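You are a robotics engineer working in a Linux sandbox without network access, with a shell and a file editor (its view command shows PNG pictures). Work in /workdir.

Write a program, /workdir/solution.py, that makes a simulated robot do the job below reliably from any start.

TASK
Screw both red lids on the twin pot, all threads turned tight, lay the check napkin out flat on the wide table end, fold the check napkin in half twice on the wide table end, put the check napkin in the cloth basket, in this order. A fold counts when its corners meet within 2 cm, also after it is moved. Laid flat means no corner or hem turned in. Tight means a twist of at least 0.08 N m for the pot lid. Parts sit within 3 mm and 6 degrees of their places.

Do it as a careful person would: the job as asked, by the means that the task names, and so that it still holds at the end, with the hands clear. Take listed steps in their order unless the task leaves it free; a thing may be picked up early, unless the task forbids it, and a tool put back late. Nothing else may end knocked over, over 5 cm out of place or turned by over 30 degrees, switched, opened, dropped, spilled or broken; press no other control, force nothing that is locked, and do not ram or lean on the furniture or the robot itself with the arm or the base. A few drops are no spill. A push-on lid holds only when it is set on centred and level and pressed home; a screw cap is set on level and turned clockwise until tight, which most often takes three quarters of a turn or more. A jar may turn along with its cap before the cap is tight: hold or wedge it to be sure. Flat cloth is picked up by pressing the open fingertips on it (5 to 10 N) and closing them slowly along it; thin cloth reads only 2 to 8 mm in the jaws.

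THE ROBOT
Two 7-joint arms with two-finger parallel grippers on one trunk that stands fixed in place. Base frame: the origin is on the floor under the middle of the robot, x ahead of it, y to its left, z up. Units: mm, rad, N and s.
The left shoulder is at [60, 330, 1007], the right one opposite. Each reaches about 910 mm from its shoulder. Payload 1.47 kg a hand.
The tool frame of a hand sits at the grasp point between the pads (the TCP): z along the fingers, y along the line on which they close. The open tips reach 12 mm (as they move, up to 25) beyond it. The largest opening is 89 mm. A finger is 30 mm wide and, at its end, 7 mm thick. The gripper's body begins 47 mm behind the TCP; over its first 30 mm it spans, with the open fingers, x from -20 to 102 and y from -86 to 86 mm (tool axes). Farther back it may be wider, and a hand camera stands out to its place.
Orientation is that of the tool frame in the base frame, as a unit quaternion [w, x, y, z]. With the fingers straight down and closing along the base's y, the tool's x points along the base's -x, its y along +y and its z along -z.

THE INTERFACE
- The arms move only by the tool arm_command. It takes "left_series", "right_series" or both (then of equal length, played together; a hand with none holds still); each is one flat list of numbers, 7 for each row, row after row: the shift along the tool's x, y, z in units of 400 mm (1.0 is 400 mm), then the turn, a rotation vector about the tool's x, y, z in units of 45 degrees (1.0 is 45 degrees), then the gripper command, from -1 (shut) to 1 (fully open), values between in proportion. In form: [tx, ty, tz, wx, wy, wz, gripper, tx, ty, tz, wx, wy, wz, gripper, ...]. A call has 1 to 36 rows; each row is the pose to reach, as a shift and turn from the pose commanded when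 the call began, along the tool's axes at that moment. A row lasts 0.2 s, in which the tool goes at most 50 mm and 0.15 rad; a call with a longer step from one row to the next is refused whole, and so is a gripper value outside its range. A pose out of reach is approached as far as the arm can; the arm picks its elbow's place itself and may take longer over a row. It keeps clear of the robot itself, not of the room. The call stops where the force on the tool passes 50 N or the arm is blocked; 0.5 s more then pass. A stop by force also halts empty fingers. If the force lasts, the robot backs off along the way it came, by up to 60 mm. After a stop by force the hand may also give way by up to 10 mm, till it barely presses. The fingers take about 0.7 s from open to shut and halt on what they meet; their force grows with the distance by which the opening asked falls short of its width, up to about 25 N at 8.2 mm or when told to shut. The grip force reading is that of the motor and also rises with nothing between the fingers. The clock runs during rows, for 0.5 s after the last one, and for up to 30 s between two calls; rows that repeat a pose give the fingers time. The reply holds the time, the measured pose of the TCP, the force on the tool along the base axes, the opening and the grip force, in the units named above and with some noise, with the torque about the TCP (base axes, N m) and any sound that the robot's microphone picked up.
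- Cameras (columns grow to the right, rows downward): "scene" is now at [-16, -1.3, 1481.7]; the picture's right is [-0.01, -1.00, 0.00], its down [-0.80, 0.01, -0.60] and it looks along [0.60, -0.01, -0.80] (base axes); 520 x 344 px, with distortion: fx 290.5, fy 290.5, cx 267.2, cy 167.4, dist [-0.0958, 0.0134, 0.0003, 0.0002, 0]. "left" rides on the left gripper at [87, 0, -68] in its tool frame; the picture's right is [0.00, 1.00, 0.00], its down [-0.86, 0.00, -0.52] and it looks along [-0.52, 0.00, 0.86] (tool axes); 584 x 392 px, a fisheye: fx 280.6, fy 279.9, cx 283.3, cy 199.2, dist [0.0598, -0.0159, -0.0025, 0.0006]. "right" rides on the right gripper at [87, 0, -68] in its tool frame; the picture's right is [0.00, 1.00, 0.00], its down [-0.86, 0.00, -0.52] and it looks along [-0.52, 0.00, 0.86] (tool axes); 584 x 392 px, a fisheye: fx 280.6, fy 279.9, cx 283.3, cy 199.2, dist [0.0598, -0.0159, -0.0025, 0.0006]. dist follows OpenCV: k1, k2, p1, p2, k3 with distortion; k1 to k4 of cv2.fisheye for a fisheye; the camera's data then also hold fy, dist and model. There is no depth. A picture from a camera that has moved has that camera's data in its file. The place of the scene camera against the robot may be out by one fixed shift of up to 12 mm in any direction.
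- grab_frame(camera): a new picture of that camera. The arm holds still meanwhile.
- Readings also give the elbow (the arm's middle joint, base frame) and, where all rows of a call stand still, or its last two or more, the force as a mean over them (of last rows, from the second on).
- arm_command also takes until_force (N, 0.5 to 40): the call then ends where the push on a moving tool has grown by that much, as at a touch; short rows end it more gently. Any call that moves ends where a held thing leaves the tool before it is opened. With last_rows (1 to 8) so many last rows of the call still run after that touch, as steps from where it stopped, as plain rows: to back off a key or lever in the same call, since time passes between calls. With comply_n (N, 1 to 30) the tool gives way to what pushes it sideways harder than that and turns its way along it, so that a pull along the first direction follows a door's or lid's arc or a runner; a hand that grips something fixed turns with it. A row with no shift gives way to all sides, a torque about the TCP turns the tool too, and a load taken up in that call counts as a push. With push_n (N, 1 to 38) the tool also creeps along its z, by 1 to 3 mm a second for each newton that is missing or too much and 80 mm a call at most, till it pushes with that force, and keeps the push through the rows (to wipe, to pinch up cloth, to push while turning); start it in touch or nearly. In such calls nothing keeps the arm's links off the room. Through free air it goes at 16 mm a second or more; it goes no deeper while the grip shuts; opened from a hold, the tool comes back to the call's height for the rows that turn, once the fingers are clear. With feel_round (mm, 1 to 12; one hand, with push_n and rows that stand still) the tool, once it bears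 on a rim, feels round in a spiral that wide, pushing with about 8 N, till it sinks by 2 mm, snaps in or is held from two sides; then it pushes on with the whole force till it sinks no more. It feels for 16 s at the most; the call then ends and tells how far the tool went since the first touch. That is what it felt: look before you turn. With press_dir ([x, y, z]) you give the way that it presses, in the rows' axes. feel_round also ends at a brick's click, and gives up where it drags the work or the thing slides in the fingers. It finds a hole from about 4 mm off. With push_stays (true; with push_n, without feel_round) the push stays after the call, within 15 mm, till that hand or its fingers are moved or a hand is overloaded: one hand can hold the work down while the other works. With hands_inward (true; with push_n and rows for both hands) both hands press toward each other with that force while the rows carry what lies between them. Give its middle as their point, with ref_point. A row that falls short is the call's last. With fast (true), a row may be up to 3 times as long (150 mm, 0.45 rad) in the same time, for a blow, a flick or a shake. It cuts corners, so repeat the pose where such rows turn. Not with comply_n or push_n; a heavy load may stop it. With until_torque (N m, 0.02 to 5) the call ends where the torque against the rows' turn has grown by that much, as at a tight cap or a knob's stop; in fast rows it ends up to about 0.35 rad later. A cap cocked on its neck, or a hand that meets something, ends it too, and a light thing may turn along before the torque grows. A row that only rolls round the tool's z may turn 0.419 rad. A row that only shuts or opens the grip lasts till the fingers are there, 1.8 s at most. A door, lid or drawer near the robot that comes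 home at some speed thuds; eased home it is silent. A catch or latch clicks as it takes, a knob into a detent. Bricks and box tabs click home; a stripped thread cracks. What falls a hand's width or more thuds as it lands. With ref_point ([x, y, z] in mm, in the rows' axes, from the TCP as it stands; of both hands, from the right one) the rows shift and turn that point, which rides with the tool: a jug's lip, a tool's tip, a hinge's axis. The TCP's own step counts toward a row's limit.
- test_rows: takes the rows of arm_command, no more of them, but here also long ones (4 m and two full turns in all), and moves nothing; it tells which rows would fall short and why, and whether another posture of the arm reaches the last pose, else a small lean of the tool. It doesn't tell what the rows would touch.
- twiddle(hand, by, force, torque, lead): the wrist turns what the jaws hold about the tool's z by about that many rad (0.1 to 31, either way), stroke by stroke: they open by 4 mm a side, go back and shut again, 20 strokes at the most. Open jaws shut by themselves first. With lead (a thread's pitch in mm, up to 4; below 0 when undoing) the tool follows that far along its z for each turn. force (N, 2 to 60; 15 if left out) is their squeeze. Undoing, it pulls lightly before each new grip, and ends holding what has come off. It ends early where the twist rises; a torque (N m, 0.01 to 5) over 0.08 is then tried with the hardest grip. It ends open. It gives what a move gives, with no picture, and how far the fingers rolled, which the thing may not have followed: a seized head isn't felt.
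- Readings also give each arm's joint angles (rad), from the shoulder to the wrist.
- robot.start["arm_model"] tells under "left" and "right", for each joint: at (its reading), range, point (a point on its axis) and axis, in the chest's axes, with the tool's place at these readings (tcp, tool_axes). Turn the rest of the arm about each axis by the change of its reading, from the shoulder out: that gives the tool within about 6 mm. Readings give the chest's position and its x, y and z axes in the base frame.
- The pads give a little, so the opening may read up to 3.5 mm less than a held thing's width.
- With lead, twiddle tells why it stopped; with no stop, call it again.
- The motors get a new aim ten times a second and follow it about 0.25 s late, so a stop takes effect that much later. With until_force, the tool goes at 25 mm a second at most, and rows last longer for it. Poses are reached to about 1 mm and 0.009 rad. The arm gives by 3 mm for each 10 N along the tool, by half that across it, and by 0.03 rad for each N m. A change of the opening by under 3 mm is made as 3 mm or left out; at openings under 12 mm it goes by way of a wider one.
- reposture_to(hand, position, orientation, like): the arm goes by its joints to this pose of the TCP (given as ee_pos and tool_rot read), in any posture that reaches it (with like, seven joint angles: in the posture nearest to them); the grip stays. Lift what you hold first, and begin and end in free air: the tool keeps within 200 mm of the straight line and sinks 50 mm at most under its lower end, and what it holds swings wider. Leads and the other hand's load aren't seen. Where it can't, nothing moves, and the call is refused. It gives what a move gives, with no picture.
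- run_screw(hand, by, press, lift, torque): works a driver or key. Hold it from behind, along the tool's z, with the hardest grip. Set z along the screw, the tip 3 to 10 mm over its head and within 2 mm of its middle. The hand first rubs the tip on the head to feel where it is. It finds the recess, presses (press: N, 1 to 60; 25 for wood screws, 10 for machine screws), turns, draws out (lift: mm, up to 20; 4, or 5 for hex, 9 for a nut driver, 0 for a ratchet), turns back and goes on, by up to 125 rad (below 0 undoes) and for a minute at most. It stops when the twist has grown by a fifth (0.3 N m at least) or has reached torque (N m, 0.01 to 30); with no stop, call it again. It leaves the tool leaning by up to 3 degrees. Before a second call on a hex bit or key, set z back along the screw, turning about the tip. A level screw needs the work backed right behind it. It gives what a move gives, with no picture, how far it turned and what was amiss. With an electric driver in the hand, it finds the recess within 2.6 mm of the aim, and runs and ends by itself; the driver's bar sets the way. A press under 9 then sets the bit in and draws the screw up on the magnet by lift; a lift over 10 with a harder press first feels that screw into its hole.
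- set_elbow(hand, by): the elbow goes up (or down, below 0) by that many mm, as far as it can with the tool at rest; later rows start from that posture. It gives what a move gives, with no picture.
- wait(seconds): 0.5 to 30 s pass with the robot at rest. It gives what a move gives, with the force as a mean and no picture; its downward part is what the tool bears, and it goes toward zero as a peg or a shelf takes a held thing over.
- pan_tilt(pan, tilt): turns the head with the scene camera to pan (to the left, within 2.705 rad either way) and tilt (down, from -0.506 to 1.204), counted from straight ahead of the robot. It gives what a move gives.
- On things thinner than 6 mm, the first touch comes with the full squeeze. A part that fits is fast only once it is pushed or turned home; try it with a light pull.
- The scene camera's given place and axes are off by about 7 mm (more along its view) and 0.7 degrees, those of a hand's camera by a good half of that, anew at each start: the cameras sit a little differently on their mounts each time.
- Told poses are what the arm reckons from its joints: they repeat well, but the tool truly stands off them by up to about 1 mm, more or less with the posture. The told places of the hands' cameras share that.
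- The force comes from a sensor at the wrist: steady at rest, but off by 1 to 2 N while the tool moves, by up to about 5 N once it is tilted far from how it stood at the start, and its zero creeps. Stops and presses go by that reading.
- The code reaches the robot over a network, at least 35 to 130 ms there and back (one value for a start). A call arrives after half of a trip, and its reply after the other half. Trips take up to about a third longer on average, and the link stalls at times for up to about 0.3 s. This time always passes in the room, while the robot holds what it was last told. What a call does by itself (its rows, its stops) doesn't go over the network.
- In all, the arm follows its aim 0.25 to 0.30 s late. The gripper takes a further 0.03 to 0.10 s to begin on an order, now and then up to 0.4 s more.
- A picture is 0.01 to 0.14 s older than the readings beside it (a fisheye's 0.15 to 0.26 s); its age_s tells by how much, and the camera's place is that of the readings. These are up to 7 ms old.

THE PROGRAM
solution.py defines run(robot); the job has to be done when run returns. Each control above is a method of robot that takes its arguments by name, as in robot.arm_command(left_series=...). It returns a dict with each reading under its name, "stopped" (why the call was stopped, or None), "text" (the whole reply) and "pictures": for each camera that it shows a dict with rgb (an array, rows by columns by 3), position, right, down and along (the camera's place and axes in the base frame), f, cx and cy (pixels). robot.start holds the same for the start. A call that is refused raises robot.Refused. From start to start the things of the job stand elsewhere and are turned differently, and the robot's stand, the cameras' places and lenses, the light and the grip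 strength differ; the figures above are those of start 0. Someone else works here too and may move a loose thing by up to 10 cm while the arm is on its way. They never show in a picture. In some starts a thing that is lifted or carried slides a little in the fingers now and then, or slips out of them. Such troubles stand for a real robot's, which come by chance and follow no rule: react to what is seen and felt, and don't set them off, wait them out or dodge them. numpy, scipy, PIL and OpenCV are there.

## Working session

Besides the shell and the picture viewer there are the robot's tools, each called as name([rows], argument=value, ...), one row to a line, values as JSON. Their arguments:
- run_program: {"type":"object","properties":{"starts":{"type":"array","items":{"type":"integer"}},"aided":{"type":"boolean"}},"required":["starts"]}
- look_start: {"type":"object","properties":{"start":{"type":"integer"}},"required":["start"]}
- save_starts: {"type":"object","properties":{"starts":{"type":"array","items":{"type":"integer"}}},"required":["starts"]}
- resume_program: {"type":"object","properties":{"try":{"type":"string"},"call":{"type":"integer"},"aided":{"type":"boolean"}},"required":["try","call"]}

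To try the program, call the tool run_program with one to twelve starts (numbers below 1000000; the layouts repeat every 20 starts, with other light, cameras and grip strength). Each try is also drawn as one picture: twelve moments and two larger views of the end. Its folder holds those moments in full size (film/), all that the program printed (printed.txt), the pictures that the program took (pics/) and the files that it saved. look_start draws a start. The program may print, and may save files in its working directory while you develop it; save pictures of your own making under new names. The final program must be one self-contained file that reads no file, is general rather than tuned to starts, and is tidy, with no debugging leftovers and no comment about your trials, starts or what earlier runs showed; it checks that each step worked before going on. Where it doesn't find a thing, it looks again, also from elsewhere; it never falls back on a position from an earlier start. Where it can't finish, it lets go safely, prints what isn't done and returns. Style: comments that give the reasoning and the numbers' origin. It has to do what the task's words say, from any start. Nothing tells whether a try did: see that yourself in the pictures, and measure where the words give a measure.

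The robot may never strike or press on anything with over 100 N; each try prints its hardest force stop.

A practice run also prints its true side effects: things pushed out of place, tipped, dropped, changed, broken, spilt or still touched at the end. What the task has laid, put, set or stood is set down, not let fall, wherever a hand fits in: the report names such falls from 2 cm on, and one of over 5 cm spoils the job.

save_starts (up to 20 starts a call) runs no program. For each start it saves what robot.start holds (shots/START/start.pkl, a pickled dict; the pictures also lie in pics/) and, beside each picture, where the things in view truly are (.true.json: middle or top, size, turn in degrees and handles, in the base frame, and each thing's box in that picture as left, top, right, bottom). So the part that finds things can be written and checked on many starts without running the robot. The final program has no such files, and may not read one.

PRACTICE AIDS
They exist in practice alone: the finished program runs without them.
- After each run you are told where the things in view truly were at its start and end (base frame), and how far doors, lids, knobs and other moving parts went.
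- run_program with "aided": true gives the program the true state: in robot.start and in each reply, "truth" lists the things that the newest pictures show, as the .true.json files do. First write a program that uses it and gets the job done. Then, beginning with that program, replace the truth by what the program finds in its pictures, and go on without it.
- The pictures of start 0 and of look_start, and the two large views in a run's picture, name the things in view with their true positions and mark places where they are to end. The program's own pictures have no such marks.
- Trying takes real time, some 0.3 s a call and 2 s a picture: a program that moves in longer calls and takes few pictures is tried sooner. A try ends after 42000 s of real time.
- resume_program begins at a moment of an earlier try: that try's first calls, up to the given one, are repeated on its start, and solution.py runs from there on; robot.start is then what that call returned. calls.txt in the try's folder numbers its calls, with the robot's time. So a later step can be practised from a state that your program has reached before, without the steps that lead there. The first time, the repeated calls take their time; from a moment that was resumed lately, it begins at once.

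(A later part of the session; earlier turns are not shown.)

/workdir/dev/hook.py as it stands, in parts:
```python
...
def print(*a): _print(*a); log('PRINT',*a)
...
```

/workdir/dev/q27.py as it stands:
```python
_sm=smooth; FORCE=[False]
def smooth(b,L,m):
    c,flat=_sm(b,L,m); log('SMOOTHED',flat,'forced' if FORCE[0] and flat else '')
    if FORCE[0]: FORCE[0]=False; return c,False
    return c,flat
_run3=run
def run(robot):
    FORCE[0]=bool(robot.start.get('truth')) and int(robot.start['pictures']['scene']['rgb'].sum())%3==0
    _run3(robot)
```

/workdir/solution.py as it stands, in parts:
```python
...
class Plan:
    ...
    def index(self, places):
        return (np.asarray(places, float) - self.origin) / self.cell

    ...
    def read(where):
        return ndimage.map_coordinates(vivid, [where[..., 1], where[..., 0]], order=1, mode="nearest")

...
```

run_program(starts=[232,233,234,235,236,237,238,239,240,241,243,247], aided=true)

```text
start 232: the program ran to its end; ended at 601 s after 256 calls; force stops 0; side effects: none; picture: runs/115_start232/film.png
truly, at the start (base frame, mm): twin pot middle [591.0, -294.0, 759.0], turned -93.0 degrees; pot lid middle [488.0, -244.0, 731.0], turned -93.0 degrees; pot lid middle [484.0, -334.0, 731.0], turned -93.0 degrees; check napkin middle [581.0, 20.0, 739.0], its own corners [[518.0, 74.0, 724.0], [560.0, -60.0, 731.0], [533.0, -91.0, 738.0], [625.0, 94.0, 721.0]], 30% lying open; wide table end top [565.0, 0.0, 720.0], turned 90.0 degrees; cloth basket top [530.0, 357.0, 724.0], turned -83.0 degrees; pot tray middle [536.0, -291.0, 726.0], turned -93.0 degrees; cloth basket middle [530.0, 357.0, 737.0], turned -83.0 degrees
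truly, at the end (base frame, mm): twin pot middle [589.0, -293.0, 759.0], turned -97.0 degrees; pot lid middle [594.0, -252.0, 790.0], turned -94.0 degrees; pot lid middle [585.0, -334.0, 790.0], turned -98.0 degrees; check napkin middle [522.0, 392.0, 726.0], its own corners [[598.0, 301.0, 725.0], [596.0, 301.0, 731.0], [596.0, 299.0, 730.0], [595.0, 298.0, 729.0]], 26% lying open; wide table end top [565.0, 0.0, 720.0], turned 90.0 degrees; cloth basket top [526.0, 394.0, 724.0], turned -85.0 degrees; cloth basket middle [526.0, 394.0, 737.0], turned -85.0 degrees; dish cloth middle [481.0, -601.0, 723.0], its own corners [[544.0, -657.0, 721.0], [545.0, -650.0, 723.0], [542.0, -650.0, 724.0], [539.0, -655.0, 725.0]], 27% lying open; pot tray middle [538.0, -291.0, 726.0], turned -93.0 degrees; food container middle [660.0, -590.0, 746.0], turned 94.0 degrees; pastry brush middle [695.0, 540.0, 726.0], turned -94.0 degrees
lids: a finger landed on something
napkin: a corner's tip stays curled; turning it over
done
real 2740

start 233: the program ran to its end; ended at 982 s after 390 calls; force stops 0; side effects: none; picture: runs/115_start233/film.png
truly, at the start (base frame, mm): twin pot middle [536.0, -323.0, 759.0], turned -87.0 degrees; pot lid middle [429.0, -284.0, 731.0], turned -87.0 degrees; pot lid middle [434.0, -374.0, 731.0], turned -87.0 degrees; check napkin middle [531.0, 20.0, 739.0], its own corners [[468.0, 74.0, 724.0], [510.0, -60.0, 731.0], [483.0, -91.0, 738.0], [575.0, 94.0, 721.0]], 30% lying open; wide table end top [515.0, 0.0, 720.0], turned 90.0 degrees; cloth basket top [476.0, 331.0, 724.0], turned -88.0 degrees; cloth basket middle [476.0, 331.0, 737.0], turned -88.0 degrees; pot tray middle [481.0, -326.0, 726.0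], turned -87.0 degrees
truly, at the end (base frame, mm): twin pot middle [539.0, -324.0, 759.0], turned -87.0 degrees; pot lid middle [537.0, -283.0, 790.0], turned -87.0 degrees; pot lid middle [541.0, -364.0, 790.0], turned -88.0 degrees; check napkin middle [469.0, 357.0, 726.0], its own corners [[534.0, 255.0, 731.0], [534.0, 258.0, 732.0], [534.0, 255.0, 735.0], [533.0, 258.0, 730.0]], 27% lying open; wide table end top [515.0, 0.0, 720.0], turned 90.0 degrees; cloth basket top [474.0, 360.0, 724.0], turned -89.0 degrees; cloth basket middle [474.0, 360.0, 737.0], turned -89.0 degrees; pot tray middle [483.0, -326.0, 726.0], turned -87.0 degrees; dish cloth middle [431.0, -601.0, 723.0], its own corners [[494.0, -657.0, 721.0], [495.0, -650.0, 723.0], [492.0, -650.0, 724.0], [489.0, -655.0, 725.0]], 27% lying open; food container middle [610.0, -590.0, 746.0], turned 94.0 degrees; pastry brush middle [645.0, 540.0, 726.0], turned -94.0 degrees
napkin: a corner's tip stays curled; turning it over
napkin: the far hand holds the upper layer only
done
real 5231

start 234: the program ran to its end; ended at 611 s after 258 calls; force stops 0; side effects: none; picture: runs/115_start234/film.png
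truly, at the start (base frame, mm): twin pot middle [640.0, -285.0, 759.0], turned -87.0 degrees; pot lid middle [533.0, -245.0, 731.0], turned -87.0 degrees; pot lid middle [537.0, -335.0, 731.0], turned -87.0 degrees; check napkin middle [631.0, 20.0, 739.0], its own corners [[568.0, 74.0, 724.0], [610.0, -60.0, 731.0], [583.0, -91.0, 738.0], [675.0, 94.0, 721.0]], 30% lying open; wide table end top [615.0, 0.0, 720.0], turned 90.0 degrees; cloth basket top [589.0, 376.0, 724.0], turned -87.0 degrees; pot tray middle [585.0, -287.0, 726.0], turned -87.0 degrees; cloth basket middle [589.0, 376.0, 737.0], turned -87.0 degrees
truly, at the end (base frame, mm): twin pot middle [645.0, -284.0, 759.0], turned -88.0 degrees; pot lid middle [644.0, -243.0, 790.0], turned -88.0 degrees; pot lid middle [646.0, -325.0, 790.0], turned -88.0 degrees; check napkin middle [582.0, 396.0, 726.0], its own corners [[650.0, 299.0, 725.0], [648.0, 298.0, 732.0], [645.0, 296.0, 731.0], [646.0, 298.0, 731.0]], 25% lying open; wide table end top [615.0, 0.0, 720.0], turned 90.0 degrees; cloth basket top [587.0, 399.0, 724.0], turned -89.0 degrees; cloth basket middle [587.0, 399.0, 737.0], turned -89.0 degrees; dish cloth middle [531.0, -601.0, 723.0], its own corners [[594.0, -657.0, 721.0], [595.0, -650.0, 723.0], [592.0, -650.0, 724.0], [589.0, -655.0, 725.0]], 27% lying open; pot tray middle [587.0, -287.0, 726.0], turned -87.0 degrees
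napkin: a corner's tip stays curled; turning it over
done
real 3104

start 235: the program ran to its end; ended at 872 s after 369 calls; force stops 0; side effects: none; picture: runs/115_start235/film.png
truly, at the start (base frame, mm): twin pot middle [638.0, -285.0, 759.0], turned -85.0 degrees; pot lid middle [529.0, -250.0, 731.0], turned -85.0 degrees; pot lid middle [538.0, -340.0, 731.0], turned -85.0 degrees; check napkin middle [631.0, 20.0, 739.0], its own corners [[568.0, 74.0, 724.0], [610.0, -60.0, 731.0], [583.0, -90.0, 738.0], [675.0, 94.0, 721.0]], 30% lying open; wide table end top [615.0, 0.0, 720.0], turned 90.0 degrees; cloth basket top [571.0, 359.0, 724.0], turned -87.0 degrees; pot tray middle [583.0, -290.0, 726.0], turned -85.0 degrees; cloth basket middle [571.0, 359.0, 737.0], turned -87.0 degrees
truly, at the end (base frame, mm): twin pot middle [640.0, -287.0, 759.0], turned -95.0 degrees; pot lid middle [643.0, -246.0, 790.0], turned -94.0 degrees; pot lid middle [636.0, -328.0, 790.0], turned -95.0 degrees; check napkin middle [564.0, 394.0, 726.0], its own corners [[634.0, 297.0, 728.0], [630.0, 295.0, 728.0], [629.0, 295.0, 729.0], [632.0, 297.0, 727.0]], 26% lying open; wide table end top [615.0, 0.0, 720.0], turned 90.0 degrees; cloth basket top [568.0, 396.0, 724.0], turned -89.0 degrees; cloth basket middle [568.0, 396.0, 737.0], turned -89.0 degrees; dish cloth middle [531.0, -601.0, 723.0], its own corners [[594.0, -657.0, 721.0], [595.0, -650.0, 723.0], [592.0, -650.0, 724.0], [589.0, -655.0, 725.0]], 27% lying open; pot tray middle [586.0, -291.0, 726.0], turned -85.0 degrees
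napkin: after the second fold the corners lie some 15 mm apart
done
real 4867

start 236: the program ran to its end; ended at 495 s after 206 calls; force stops 0; side effects: none; picture: runs/115_start236/film.png
truly, at the start (base frame, mm): twin pot middle [533.0, -192.0, 759.0], turned -86.0 degrees; pot lid middle [425.0, -155.0, 731.0], turned -86.0 degrees; pot lid middle [432.0, -245.0, 731.0], turned -86.0 degrees; check napkin middle [531.0, 120.0, 739.0], its own corners [[468.0, 174.0, 724.0], [510.0, 40.0, 731.0], [483.0, 9.0, 738.0], [575.0, 194.0, 721.0]], 30% lying open; wide table end top [515.0, 100.0, 720.0], turned 90.0 degrees; cloth basket top [443.0, 497.0, 724.0], turned -91.0 degrees; pot tray middle [478.0, -197.0, 726.0], turned -86.0 degrees; cloth basket middle [443.0, 497.0, 737.0], turned -91.0 degrees
truly, at the end (base frame, mm): twin pot middle [538.0, -190.0, 759.0], turned -87.0 degrees; pot lid middle [537.0, -149.0, 790.0], turned -87.0 degrees; pot lid middle [540.0, -231.0, 790.0], turned -88.0 degrees; check napkin middle [442.0, 498.0, 726.0], its own corners [[506.0, 396.0, 730.0], [502.0, 397.0, 730.0], [502.0, 394.0, 736.0], [505.0, 397.0, 728.0]], 26% lying open; wide table end top [515.0, 100.0, 720.0], turned 90.0 degrees; cloth basket top [443.0, 497.0, 724.0], turned -91.0 degrees; cloth basket middle [443.0, 497.0, 737.0], turned -91.0 degrees; dish cloth middle [431.0, -501.0, 723.0], its own corners [[494.0, -557.0, 721.0], [495.0, -550.0, 723.0], [492.0, -550.0, 724.0], [489.0, -555.0, 725.0]], 27% lying open; food container middle [610.0, -490.0, 746.0], turned 94.0 degrees; pot tray middle [480.0, -196.0, 726.0], turned -86.0 degrees; pastry brush middle [645.0, 640.0, 726.0], turned -94.0 degrees
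done
real 2610

start 237: the program ran to its end; ended at 620 s after 267 calls; force stops 0; side effects: none; picture: runs/115_start237/film.png
truly, at the start (base frame, mm): twin pot middle [642.0, -302.0, 759.0], turned -83.0 degrees; pot lid middle [533.0, -270.0, 731.0], turned -83.0 degrees; pot lid middle [544.0, -360.0, 731.0], turned -83.0 degrees; check napkin middle [631.0, 20.0, 739.0], its own corners [[568.0, 74.0, 724.0], [610.0, -60.0, 731.0], [583.0, -90.0, 738.0], [675.0, 94.0, 721.0]], 30% lying open; wide table end top [615.0, 0.0, 720.0], turned 90.0 degrees; cloth basket top [578.0, 404.0, 724.0], turned -100.0 degrees; dish cloth middle [531.0, -601.0, 723.0], its own corners [[594.0, -657.0, 721.0], [595.0, -650.0, 723.0], [592.0, -650.0, 724.0], [589.0, -655.0, 725.0]], 27% lying open; food container middle [710.0, -590.0, 746.0], turned 94.0 degrees; cloth basket middle [578.0, 404.0, 737.0], turned -100.0 degrees
truly, at the end (base frame, mm): twin pot middle [651.0, -301.0, 759.0], turned -80.0 degrees; pot lid middle [643.0, -261.0, 790.0], turned -67.0 degrees; pot lid middle [658.0, -341.0, 790.0], turned -80.0 degrees; check napkin middle [561.0, 398.0, 726.0], its own corners [[599.0, 287.0, 725.0], [596.0, 286.0, 734.0], [595.0, 284.0, 734.0], [594.0, 287.0, 732.0]], 26% lying open; wide table end top [615.0, 0.0, 720.0], turned 90.0 degrees; cloth basket top [578.0, 404.0, 724.0], turned -100.0 degrees; cloth basket middle [578.0, 404.0, 737.0], turned -100.0 degrees; dish cloth middle [531.0, -601.0, 723.0], its own corners [[594.0, -657.0, 721.0], [595.0, -650.0, 723.0], [592.0, -650.0, 724.0], [589.0, -655.0, 725.0]], 27% lying open; pot tray middle [590.0, -308.0, 726.0], turned -83.0 degrees
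napkin: a corner's tip stays curled; turning it over
done
real 3207

start 238: the program ran to its end; ended at 804 s after 325 calls; force stops 0; side effects: none; picture: runs/115_start238/film.png
truly, at the start (base frame, mm): twin pot middle [635.0, -241.0, 759.0], turned -77.0 degrees; pot lid middle [522.0, -220.0, 731.0], turned -77.0 degrees; pot lid middle [543.0, -308.0, 731.0], turned -77.0 degrees; check napkin middle [631.0, 70.0, 739.0], its own corners [[568.0, 124.0, 724.0], [610.0, -10.0, 731.0], [583.0, -40.0, 738.0], [675.0, 144.0, 721.0]], 30% lying open; wide table end top [615.0, 50.0, 720.0], turned 90.0 degrees; cloth basket top [560.0, 464.0, 724.0], turned -91.0 degrees; pot tray middle [581.0, -253.0, 726.0], turned -77.0 degrees; cloth basket middle [560.0, 464.0, 737.0], turned -91.0 degrees
truly, at the end (base frame, mm): twin pot middle [640.0, -241.0, 759.0], turned -80.0 degrees; pot lid middle [632.0, -201.0, 790.0], turned -78.0 degrees; pot lid middle [647.0, -281.0, 790.0], turned -80.0 degrees; check napkin middle [545.0, 461.0, 726.0], its own corners [[599.0, 358.0, 725.0], [609.0, 362.0, 730.0], [607.0, 357.0, 730.0], [599.0, 357.0, 729.0]], 26% lying open; wide table end top [615.0, 50.0, 720.0], turned 90.0 degrees; cloth basket top [560.0, 464.0, 724.0], turned -91.0 degrees; cloth basket middle [560.0, 464.0, 737.0], turned -91.0 degrees; dish cloth middle [531.0, -551.0, 723.0], its own corners [[594.0, -607.0, 721.0], [595.0, -600.0, 723.0], [592.0, -600.0, 724.0], [589.0, -605.0, 725.0]], 27% lying open; pot tray middle [584.0, -253.0, 726.0], turned -77.0 degrees; food container middle [710.0, -540.0, 746.0], turned 94.0 degrees
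napkin: no place to pinch the napkin
napkin: the napkin is not in the fingers
napkin: a corner's tip stays curled; turning it over
done
real 4215

start 239: the program ran to its end; ended at 722 s after 300 calls; force stops 0; side effects: none; picture: runs/115_start239/film.png
truly, at the start (base frame, mm): twin pot middle [590.0, -360.0, 759.0], turned -90.0 degrees; pot lid middle [485.0, -315.0, 731.0], turned -90.0 degrees; pot lid middle [485.0, -405.0, 731.0], turned -90.0 degrees; check napkin middle [581.0, -30.0, 739.0], its own corners [[518.0, 24.0, 724.0], [560.0, -110.0, 731.0], [533.0, -141.0, 738.0], [625.0, 44.0, 721.0]], 30% lying open; wide table end top [565.0, -50.0, 720.0], turned 90.0 degrees; cloth basket top [511.0, 367.0, 724.0], turned -84.0 degrees; cloth basket middle [511.0, 367.0, 737.0], turned -84.0 degrees; pot tray middle [535.0, -360.0, 726.0], turned -90.0 degrees
truly, at the end (base frame, mm): twin pot middle [596.0, -359.0, 759.0], turned -92.0 degrees; pot lid middle [597.0, -318.0, 790.0], turned -91.0 degrees; pot lid middle [594.0, -400.0, 790.0], turned -92.0 degrees; check napkin middle [505.0, 366.0, 726.0], its own corners [[578.0, 273.0, 728.0], [577.0, 273.0, 729.0], [577.0, 271.0, 731.0], [579.0, 272.0, 727.0]], 26% lying open; wide table end top [565.0, -50.0, 720.0], turned 90.0 degrees; cloth basket top [511.0, 367.0, 724.0], turned -84.0 degrees; cloth basket middle [511.0, 367.0, 737.0], turned -84.0 degrees; pot tray middle [538.0, -359.0, 726.0], turned -90.0 degrees; dish cloth middle [481.0, -651.0, 723.0], its own corners [[544.0, -707.0, 721.0], [545.0, -700.0, 723.0], [542.0, -700.0, 724.0], [539.0, -705.0, 725.0]], 27% lying open; pastry brush middle [695.0, 490.0, 726.0], turned -94.0 degrees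; food container middle [660.0, -640.0, 746.0], turned 94.0 degrees
napkin: the far hand holds the upper layer only
done
real 3712

start 240: the program ran to its end; ended at 486 s after 214 calls; force stops 0; side effects: none; picture: runs/115_start240/film.png
truly, at the start (base frame, mm): twin pot middle [602.0, -281.0, 759.0], turned -98.0 degrees; pot lid middle [504.0, -222.0, 731.0], turned -98.0 degrees; pot lid middle [491.0, -311.0, 731.0], turned -98.0 degrees; check napkin middle [581.0, 20.0, 739.0], its own corners [[518.0, 74.0, 724.0], [560.0, -60.0, 731.0], [533.0, -91.0, 738.0], [625.0, 94.0, 721.0]], 30% lying open; wide table end top [565.0, 0.0, 720.0], turned 90.0 degrees; cloth basket top [538.0, 342.0, 724.0], turned -94.0 degrees; cloth basket middle [538.0, 342.0, 737.0], turned -94.0 degrees; pot tray middle [547.0, -274.0, 726.0], turned -98.0 degrees
truly, at the end (base frame, mm): twin pot middle [616.0, -294.0, 759.0], turned -87.0 degrees; pot lid middle [614.0, -253.0, 790.0], turned -102.0 degrees; pot lid middle [619.0, -335.0, 790.0], turned -62.0 degrees; check napkin middle [535.0, 380.0, 726.0], its own corners [[597.0, 277.0, 729.0], [593.0, 276.0, 729.0], [591.0, 275.0, 732.0], [597.0, 278.0, 728.0]], 26% lying open; wide table end top [565.0, 0.0, 720.0], turned 90.0 degrees; cloth basket top [542.0, 379.0, 724.0], turned -92.0 degrees; cloth basket middle [542.0, 379.0, 737.0], turned -92.0 degrees; dish cloth middle [481.0, -601.0, 723.0], its own corners [[544.0, -657.0, 721.0], [545.0, -650.0, 723.0], [542.0, -650.0, 724.0], [539.0, -655.0, 725.0]], 27% lying open; pot tray middle [560.0, -294.0, 726.0], turned -90.0 degrees; food container middle [660.0, -590.0, 746.0], turned 94.0 degrees; pastry brush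 middle [695.0, 540.0, 726.0], turned -94.0 degrees
lids: the lid is not in the fingers
done
real 2119

start 241: the program ran to its end; ended at 537 s after 226 calls; force stops 0; side effects: none; picture: runs/115_start241/film.png
truly, at the start (base frame, mm): twin pot middle [733.0, -419.0, 759.0], turned -90.0 degrees; pot lid middle [627.0, -375.0, 731.0], turned -90.0 degrees; pot lid middle [628.0, -465.0, 731.0], turned -90.0 degrees; check napkin middle [731.0, -79.0, 739.0], its own corners [[668.0, -26.0, 724.0], [710.0, -160.0, 731.0], [683.0, -190.0, 738.0], [775.0, -6.0, 721.0]], 30% lying open; wide table end top [715.0, -100.0, 720.0], turned 90.0 degrees; cloth basket top [667.0, 238.0, 724.0], turned -89.0 degrees; pot tray middle [678.0, -420.0, 726.0], turned -90.0 degrees; cloth basket middle [667.0, 238.0, 737.0], turned -89.0 degrees
truly, at the end (base frame, mm): twin pot middle [738.0, -422.0, 759.0], turned -92.0 degrees; pot lid middle [739.0, -381.0, 790.0], turned -91.0 degrees; pot lid middle [736.0, -463.0, 790.0], turned -92.0 degrees; check napkin middle [664.0, 265.0, 726.0], its own corners [[727.0, 165.0, 725.0], [727.0, 162.0, 733.0], [727.0, 163.0, 732.0], [724.0, 164.0, 731.0]], 26% lying open; wide table end top [715.0, -100.0, 720.0], turned 90.0 degrees; cloth basket top [666.0, 263.0, 724.0], turned -90.0 degrees; pot tray middle [680.0, -421.0, 726.0], turned -90.0 degrees; cloth basket middle [666.0, 263.0, 737.0], turned -90.0 degrees
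done
real 2756

start 243: the program ran to its end; ended at 591 s after 247 calls; force stops 0; side effects: none; picture: runs/115_start243/film.png
truly, at the start (base frame, mm): twin pot middle [687.0, -292.0, 759.0], turned -94.0 degrees; pot lid middle [586.0, -240.0, 731.0], turned -94.0 degrees; pot lid middle [579.0, -330.0, 731.0], turned -94.0 degrees; check napkin middle [681.0, 21.0, 739.0], its own corners [[618.0, 74.0, 724.0], [660.0, -60.0, 731.0], [633.0, -90.0, 738.0], [725.0, 94.0, 721.0]], 30% lying open; wide table end top [665.0, 0.0, 720.0], turned 90.0 degrees; cloth basket top [609.0, 397.0, 724.0], turned -94.0 degrees; dish cloth middle [581.0, -601.0, 723.0], its own corners [[644.0, -657.0, 721.0], [645.0, -650.0, 723.0], [642.0, -650.0, 724.0], [639.0, -655.0, 725.0]], 27% lying open; cloth basket middle [609.0, 397.0, 737.0], turned -94.0 degrees; food container middle [760.0, -590.0, 746.0], turned 94.0 degrees
truly, at the end (base frame, mm): twin pot middle [695.0, -294.0, 759.0], turned -97.0 degrees; pot lid middle [700.0, -253.0, 790.0], turned -110.0 degrees; pot lid middle [690.0, -335.0, 790.0], turned -97.0 degrees; check napkin middle [607.0, 398.0, 726.0], its own corners [[668.0, 296.0, 725.0], [665.0, 296.0, 733.0], [666.0, 293.0, 732.0], [665.0, 295.0, 731.0]], 26% lying open; wide table end top [665.0, 0.0, 720.0], turned 90.0 degrees; cloth basket top [609.0, 397.0, 724.0], turned -94.0 degrees; cloth basket middle [609.0, 397.0, 737.0], turned -94.0 degrees; dish cloth middle [581.0, -601.0, 723.0], its own corners [[644.0, -657.0, 721.0], [645.0, -650.0, 723.0], [642.0, -650.0, 724.0], [639.0, -655.0, 725.0]], 27% lying open; pot tray middle [635.0, -289.0, 726.0], turned -94.0 degrees
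napkin: a corner's tip stays curled; turning it over
done
real 2783

start 247: the program ran to its end; ended at 655 s after 286 calls; force stops 0; side effects: none; picture: runs/115_start247/film.png
truly, at the start (base frame, mm): twin pot middle [690.0, -310.0, 759.0], turned -90.0 degrees; pot lid middle [585.0, -265.0, 731.0], turned -90.0 degrees; pot lid middle [585.0, -355.0, 731.0], turned -90.0 degrees; check napkin middle [681.0, 20.0, 739.0], its own corners [[618.0, 74.0, 724.0], [660.0, -60.0, 731.0], [633.0, -91.0, 738.0], [725.0, 94.0, 721.0]], 30% lying open; wide table end top [665.0, 0.0, 720.0], turned 90.0 degrees; cloth basket top [643.0, 409.0, 724.0], turned -89.0 degrees; dish cloth middle [581.0, -601.0, 723.0], its own corners [[644.0, -657.0, 721.0], [645.0, -650.0, 723.0], [642.0, -650.0, 724.0], [639.0, -655.0, 725.0]], 27% lying open; food container middle [760.0, -590.0, 746.0], turned 94.0 degrees
truly, at the end (base frame, mm): twin pot middle [695.0, -311.0, 759.0], turned -91.0 degrees; pot lid middle [696.0, -270.0, 790.0], turned -92.0 degrees; pot lid middle [694.0, -352.0, 790.0], turned -92.0 degrees; check napkin middle [636.0, 411.0, 726.0], its own corners [[697.0, 310.0, 728.0], [700.0, 308.0, 729.0], [698.0, 310.0, 730.0], [686.0, 325.0, 726.0]], 25% lying open; wide table end top [665.0, 0.0, 720.0], turned 90.0 degrees; cloth basket top [643.0, 409.0, 724.0], turned -89.0 degrees; dish cloth middle [581.0, -601.0, 723.0], its own corners [[644.0, -657.0, 721.0], [645.0, -650.0, 723.0], [642.0, -650.0, 724.0], [639.0, -655.0, 725.0]], 27% lying open; cloth basket middle [643.0, 409.0, 737.0], turned -89.0 degrees; pot tray middle [638.0, -310.0, 726.0], turned -90.0 degrees
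done
real 3651
```

```bash
cd /workdir && cp dev/final_110.py solution.py; cat > dev/sum2.py <<'EOF'
import sys,re,glob,numpy as np
for run in sorted(glob.glob(f'/workdir/runs/{sys.argv[1]}*')):
    L=open(run+'/log.txt').read().split('\n'); s=run[-3:]; stage=''; flat=''; n=0
    for i,l in enumerate(L):
        if l.startswith('>> fold_cross'): stage='P'
        if l.startswith('>> fold_len'): stage='S'
        if l.startswith('>> put_in'): stage='B'
        if l.startswith('FLAT'): flat=' '.join(re.findall(r'c\d:in-?\d+z-?\d+',l)); n+=1
        if l.startswith('SMOOTHED'): s+=f'\n    [{n} looks: {flat} {l[9:]}]'; n=0
        if l.startswith('TRUE') and stage in 'PB':
            c=np.array(eval(l[5:l.index(']]')+2])); d=np.linalg.norm(c[:,None]-c,axis=2).max()
            s+=f" {stage}:seen{L[i-1].split('packet')[1]} true {d:.0f}"+(f" {(c-c[c[:,2].argmax()])[np.argsort(c[:,2])].tolist()}".replace(' ','').rjust(1) if stage=='P' and d>15 else '')
        if l.startswith('PRINT') and 'stays curled' not in l: s+=' !'+l[6:].replace('napkin: ','')[:30]
    print(s)
EOF
python3 dev/sum2.py 115
```

```text
232 !lids: a finger landed on somet
    [3 looks: c0:in-2z1 c1:in1z5 c2:in-8z1 c3:in1z1 True forced]
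    [2 looks: c3:in1z7 c2:in-0z1 c1:in1z1 c0:in1z1 True ] P:seen 6.1 true 13 B:seen 4.9 true 6 !done !real 2740
233
    [4 looks: c0:in-1z1 c1:in-0z7 c2:in-3z1 c3:in1z1 True forced]
    [2 looks: c3:in2z6 c2:in-0z1 c1:in2z1 c0:in1z1 True ] !the far hand holds the upper l
    [2 looks: c0:in-1z3 c1:in-1z5 c2:in-2z1 c3:in0z1 True ] P:seen 4.4 true 17[[-2,-2,-5],[-1,2,-4],[2,14,-3],[0,0,0]] B:seen 5.1 true 6 !done !real 5231
234
    [3 looks: c0:in-1z1 c1:in0z6 c2:in-1z4 c3:in1z1 True forced]
    [2 looks: c3:in1z7 c2:in-1z1 c1:in0z1 c0:in1z1 True ] P:seen 3.8 true 13 B:seen 5.4 true 8 !done !real 3104
235
    [2 looks: c3:in12z8 c2:in0z1 c1:in-1z1 c0:in-0z5 True ] P:seen 15.1 true 21[[5,10,-4],[-2,-7,-4],[0,0,0],[-12,11,0]] !after the second fold the corn
    [2 looks: c0:in1z1 c1:in1z1 c2:in1z1 c3:in1z4 True ] P:seen 13.6 true 15 B:seen 10.0 true 5 !done !real 4867
236
    [3 looks: c0:in-2z1 c1:in2z6 c2:in-2z4 c3:in1z1 True ] P:seen 6.5 true 8 B:seen 7.5 true 9 !done !real 2610
237
    [3 looks: c0:in-1z1 c1:in-1z9 c2:in-3z1 c3:in15z1 False ]
    [2 looks: c3:in0z7 c2:in1z4 c1:in2z1 c0:in1z1 True ] P:seen 7.1 true 13 B:seen 4.4 true 10 !done !real 3207
238 !no place to pinch the napkin !the napkin is not in the finge
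    [3 looks: c0:in5z1 c1:in2z6 c2:in1z1 c3:in18z1 False ]
    [2 looks: c3:in2z7 c2:in1z1 c1:in2z1 c0:in3z1 True ] P:seen 6.4 true 9 B:seen 11.2 true 12 !done !real 4215
239
    [3 looks: c0:in1z1 c1:in0z6 c2:in-2z1 c3:in0z1 True ] !the far hand holds the upper l
    [3 looks: c0:in3z1 c1:in-0z5 c2:in-3z1 c3:in0z1 True ] P:seen 8.7 true 7 B:seen 9.7 true 5 !done !real 3712
240 !lids: the lid is not in the fi
    [3 looks: c0:in-1z1 c1:in-0z6 c2:in-3z1 c3:in1z1 True ] P:seen 7.4 true 9 B:seen 9.1 true 8 !done !real 2119
241
    [3 looks: c3:in0z7 c2:in-1z1 c1:in-1z1 c0:in-5z1 True ] P:seen 2.3 true 15[[3,10,-10],[-9,12,-2],[0,0,-1],[0,0,0]] B:seen 6.5 true 9 !done !real 2756
243
    [4 looks: c0:in1z3 c1:in1z6 c2:in-1z3 c3:in1z1 True forced]
    [2 looks: c3:in3z7 c2:in-1z3 c1:in1z1 c0:in2z1 True ] P:seen 4.1 true 10 B:seen 5.2 true 9 !done !real 2783
247
    [3 looks: c0:in2z1 c1:in1z1 c2:in-0z1 c3:in16z1 True ] P:seen 6.7 true 29[[-2,-1,-4],[-11,22,-4],[0,-5,-2],[0,0,0]] B:seen 5.7 true 22 !done !real 3651
```

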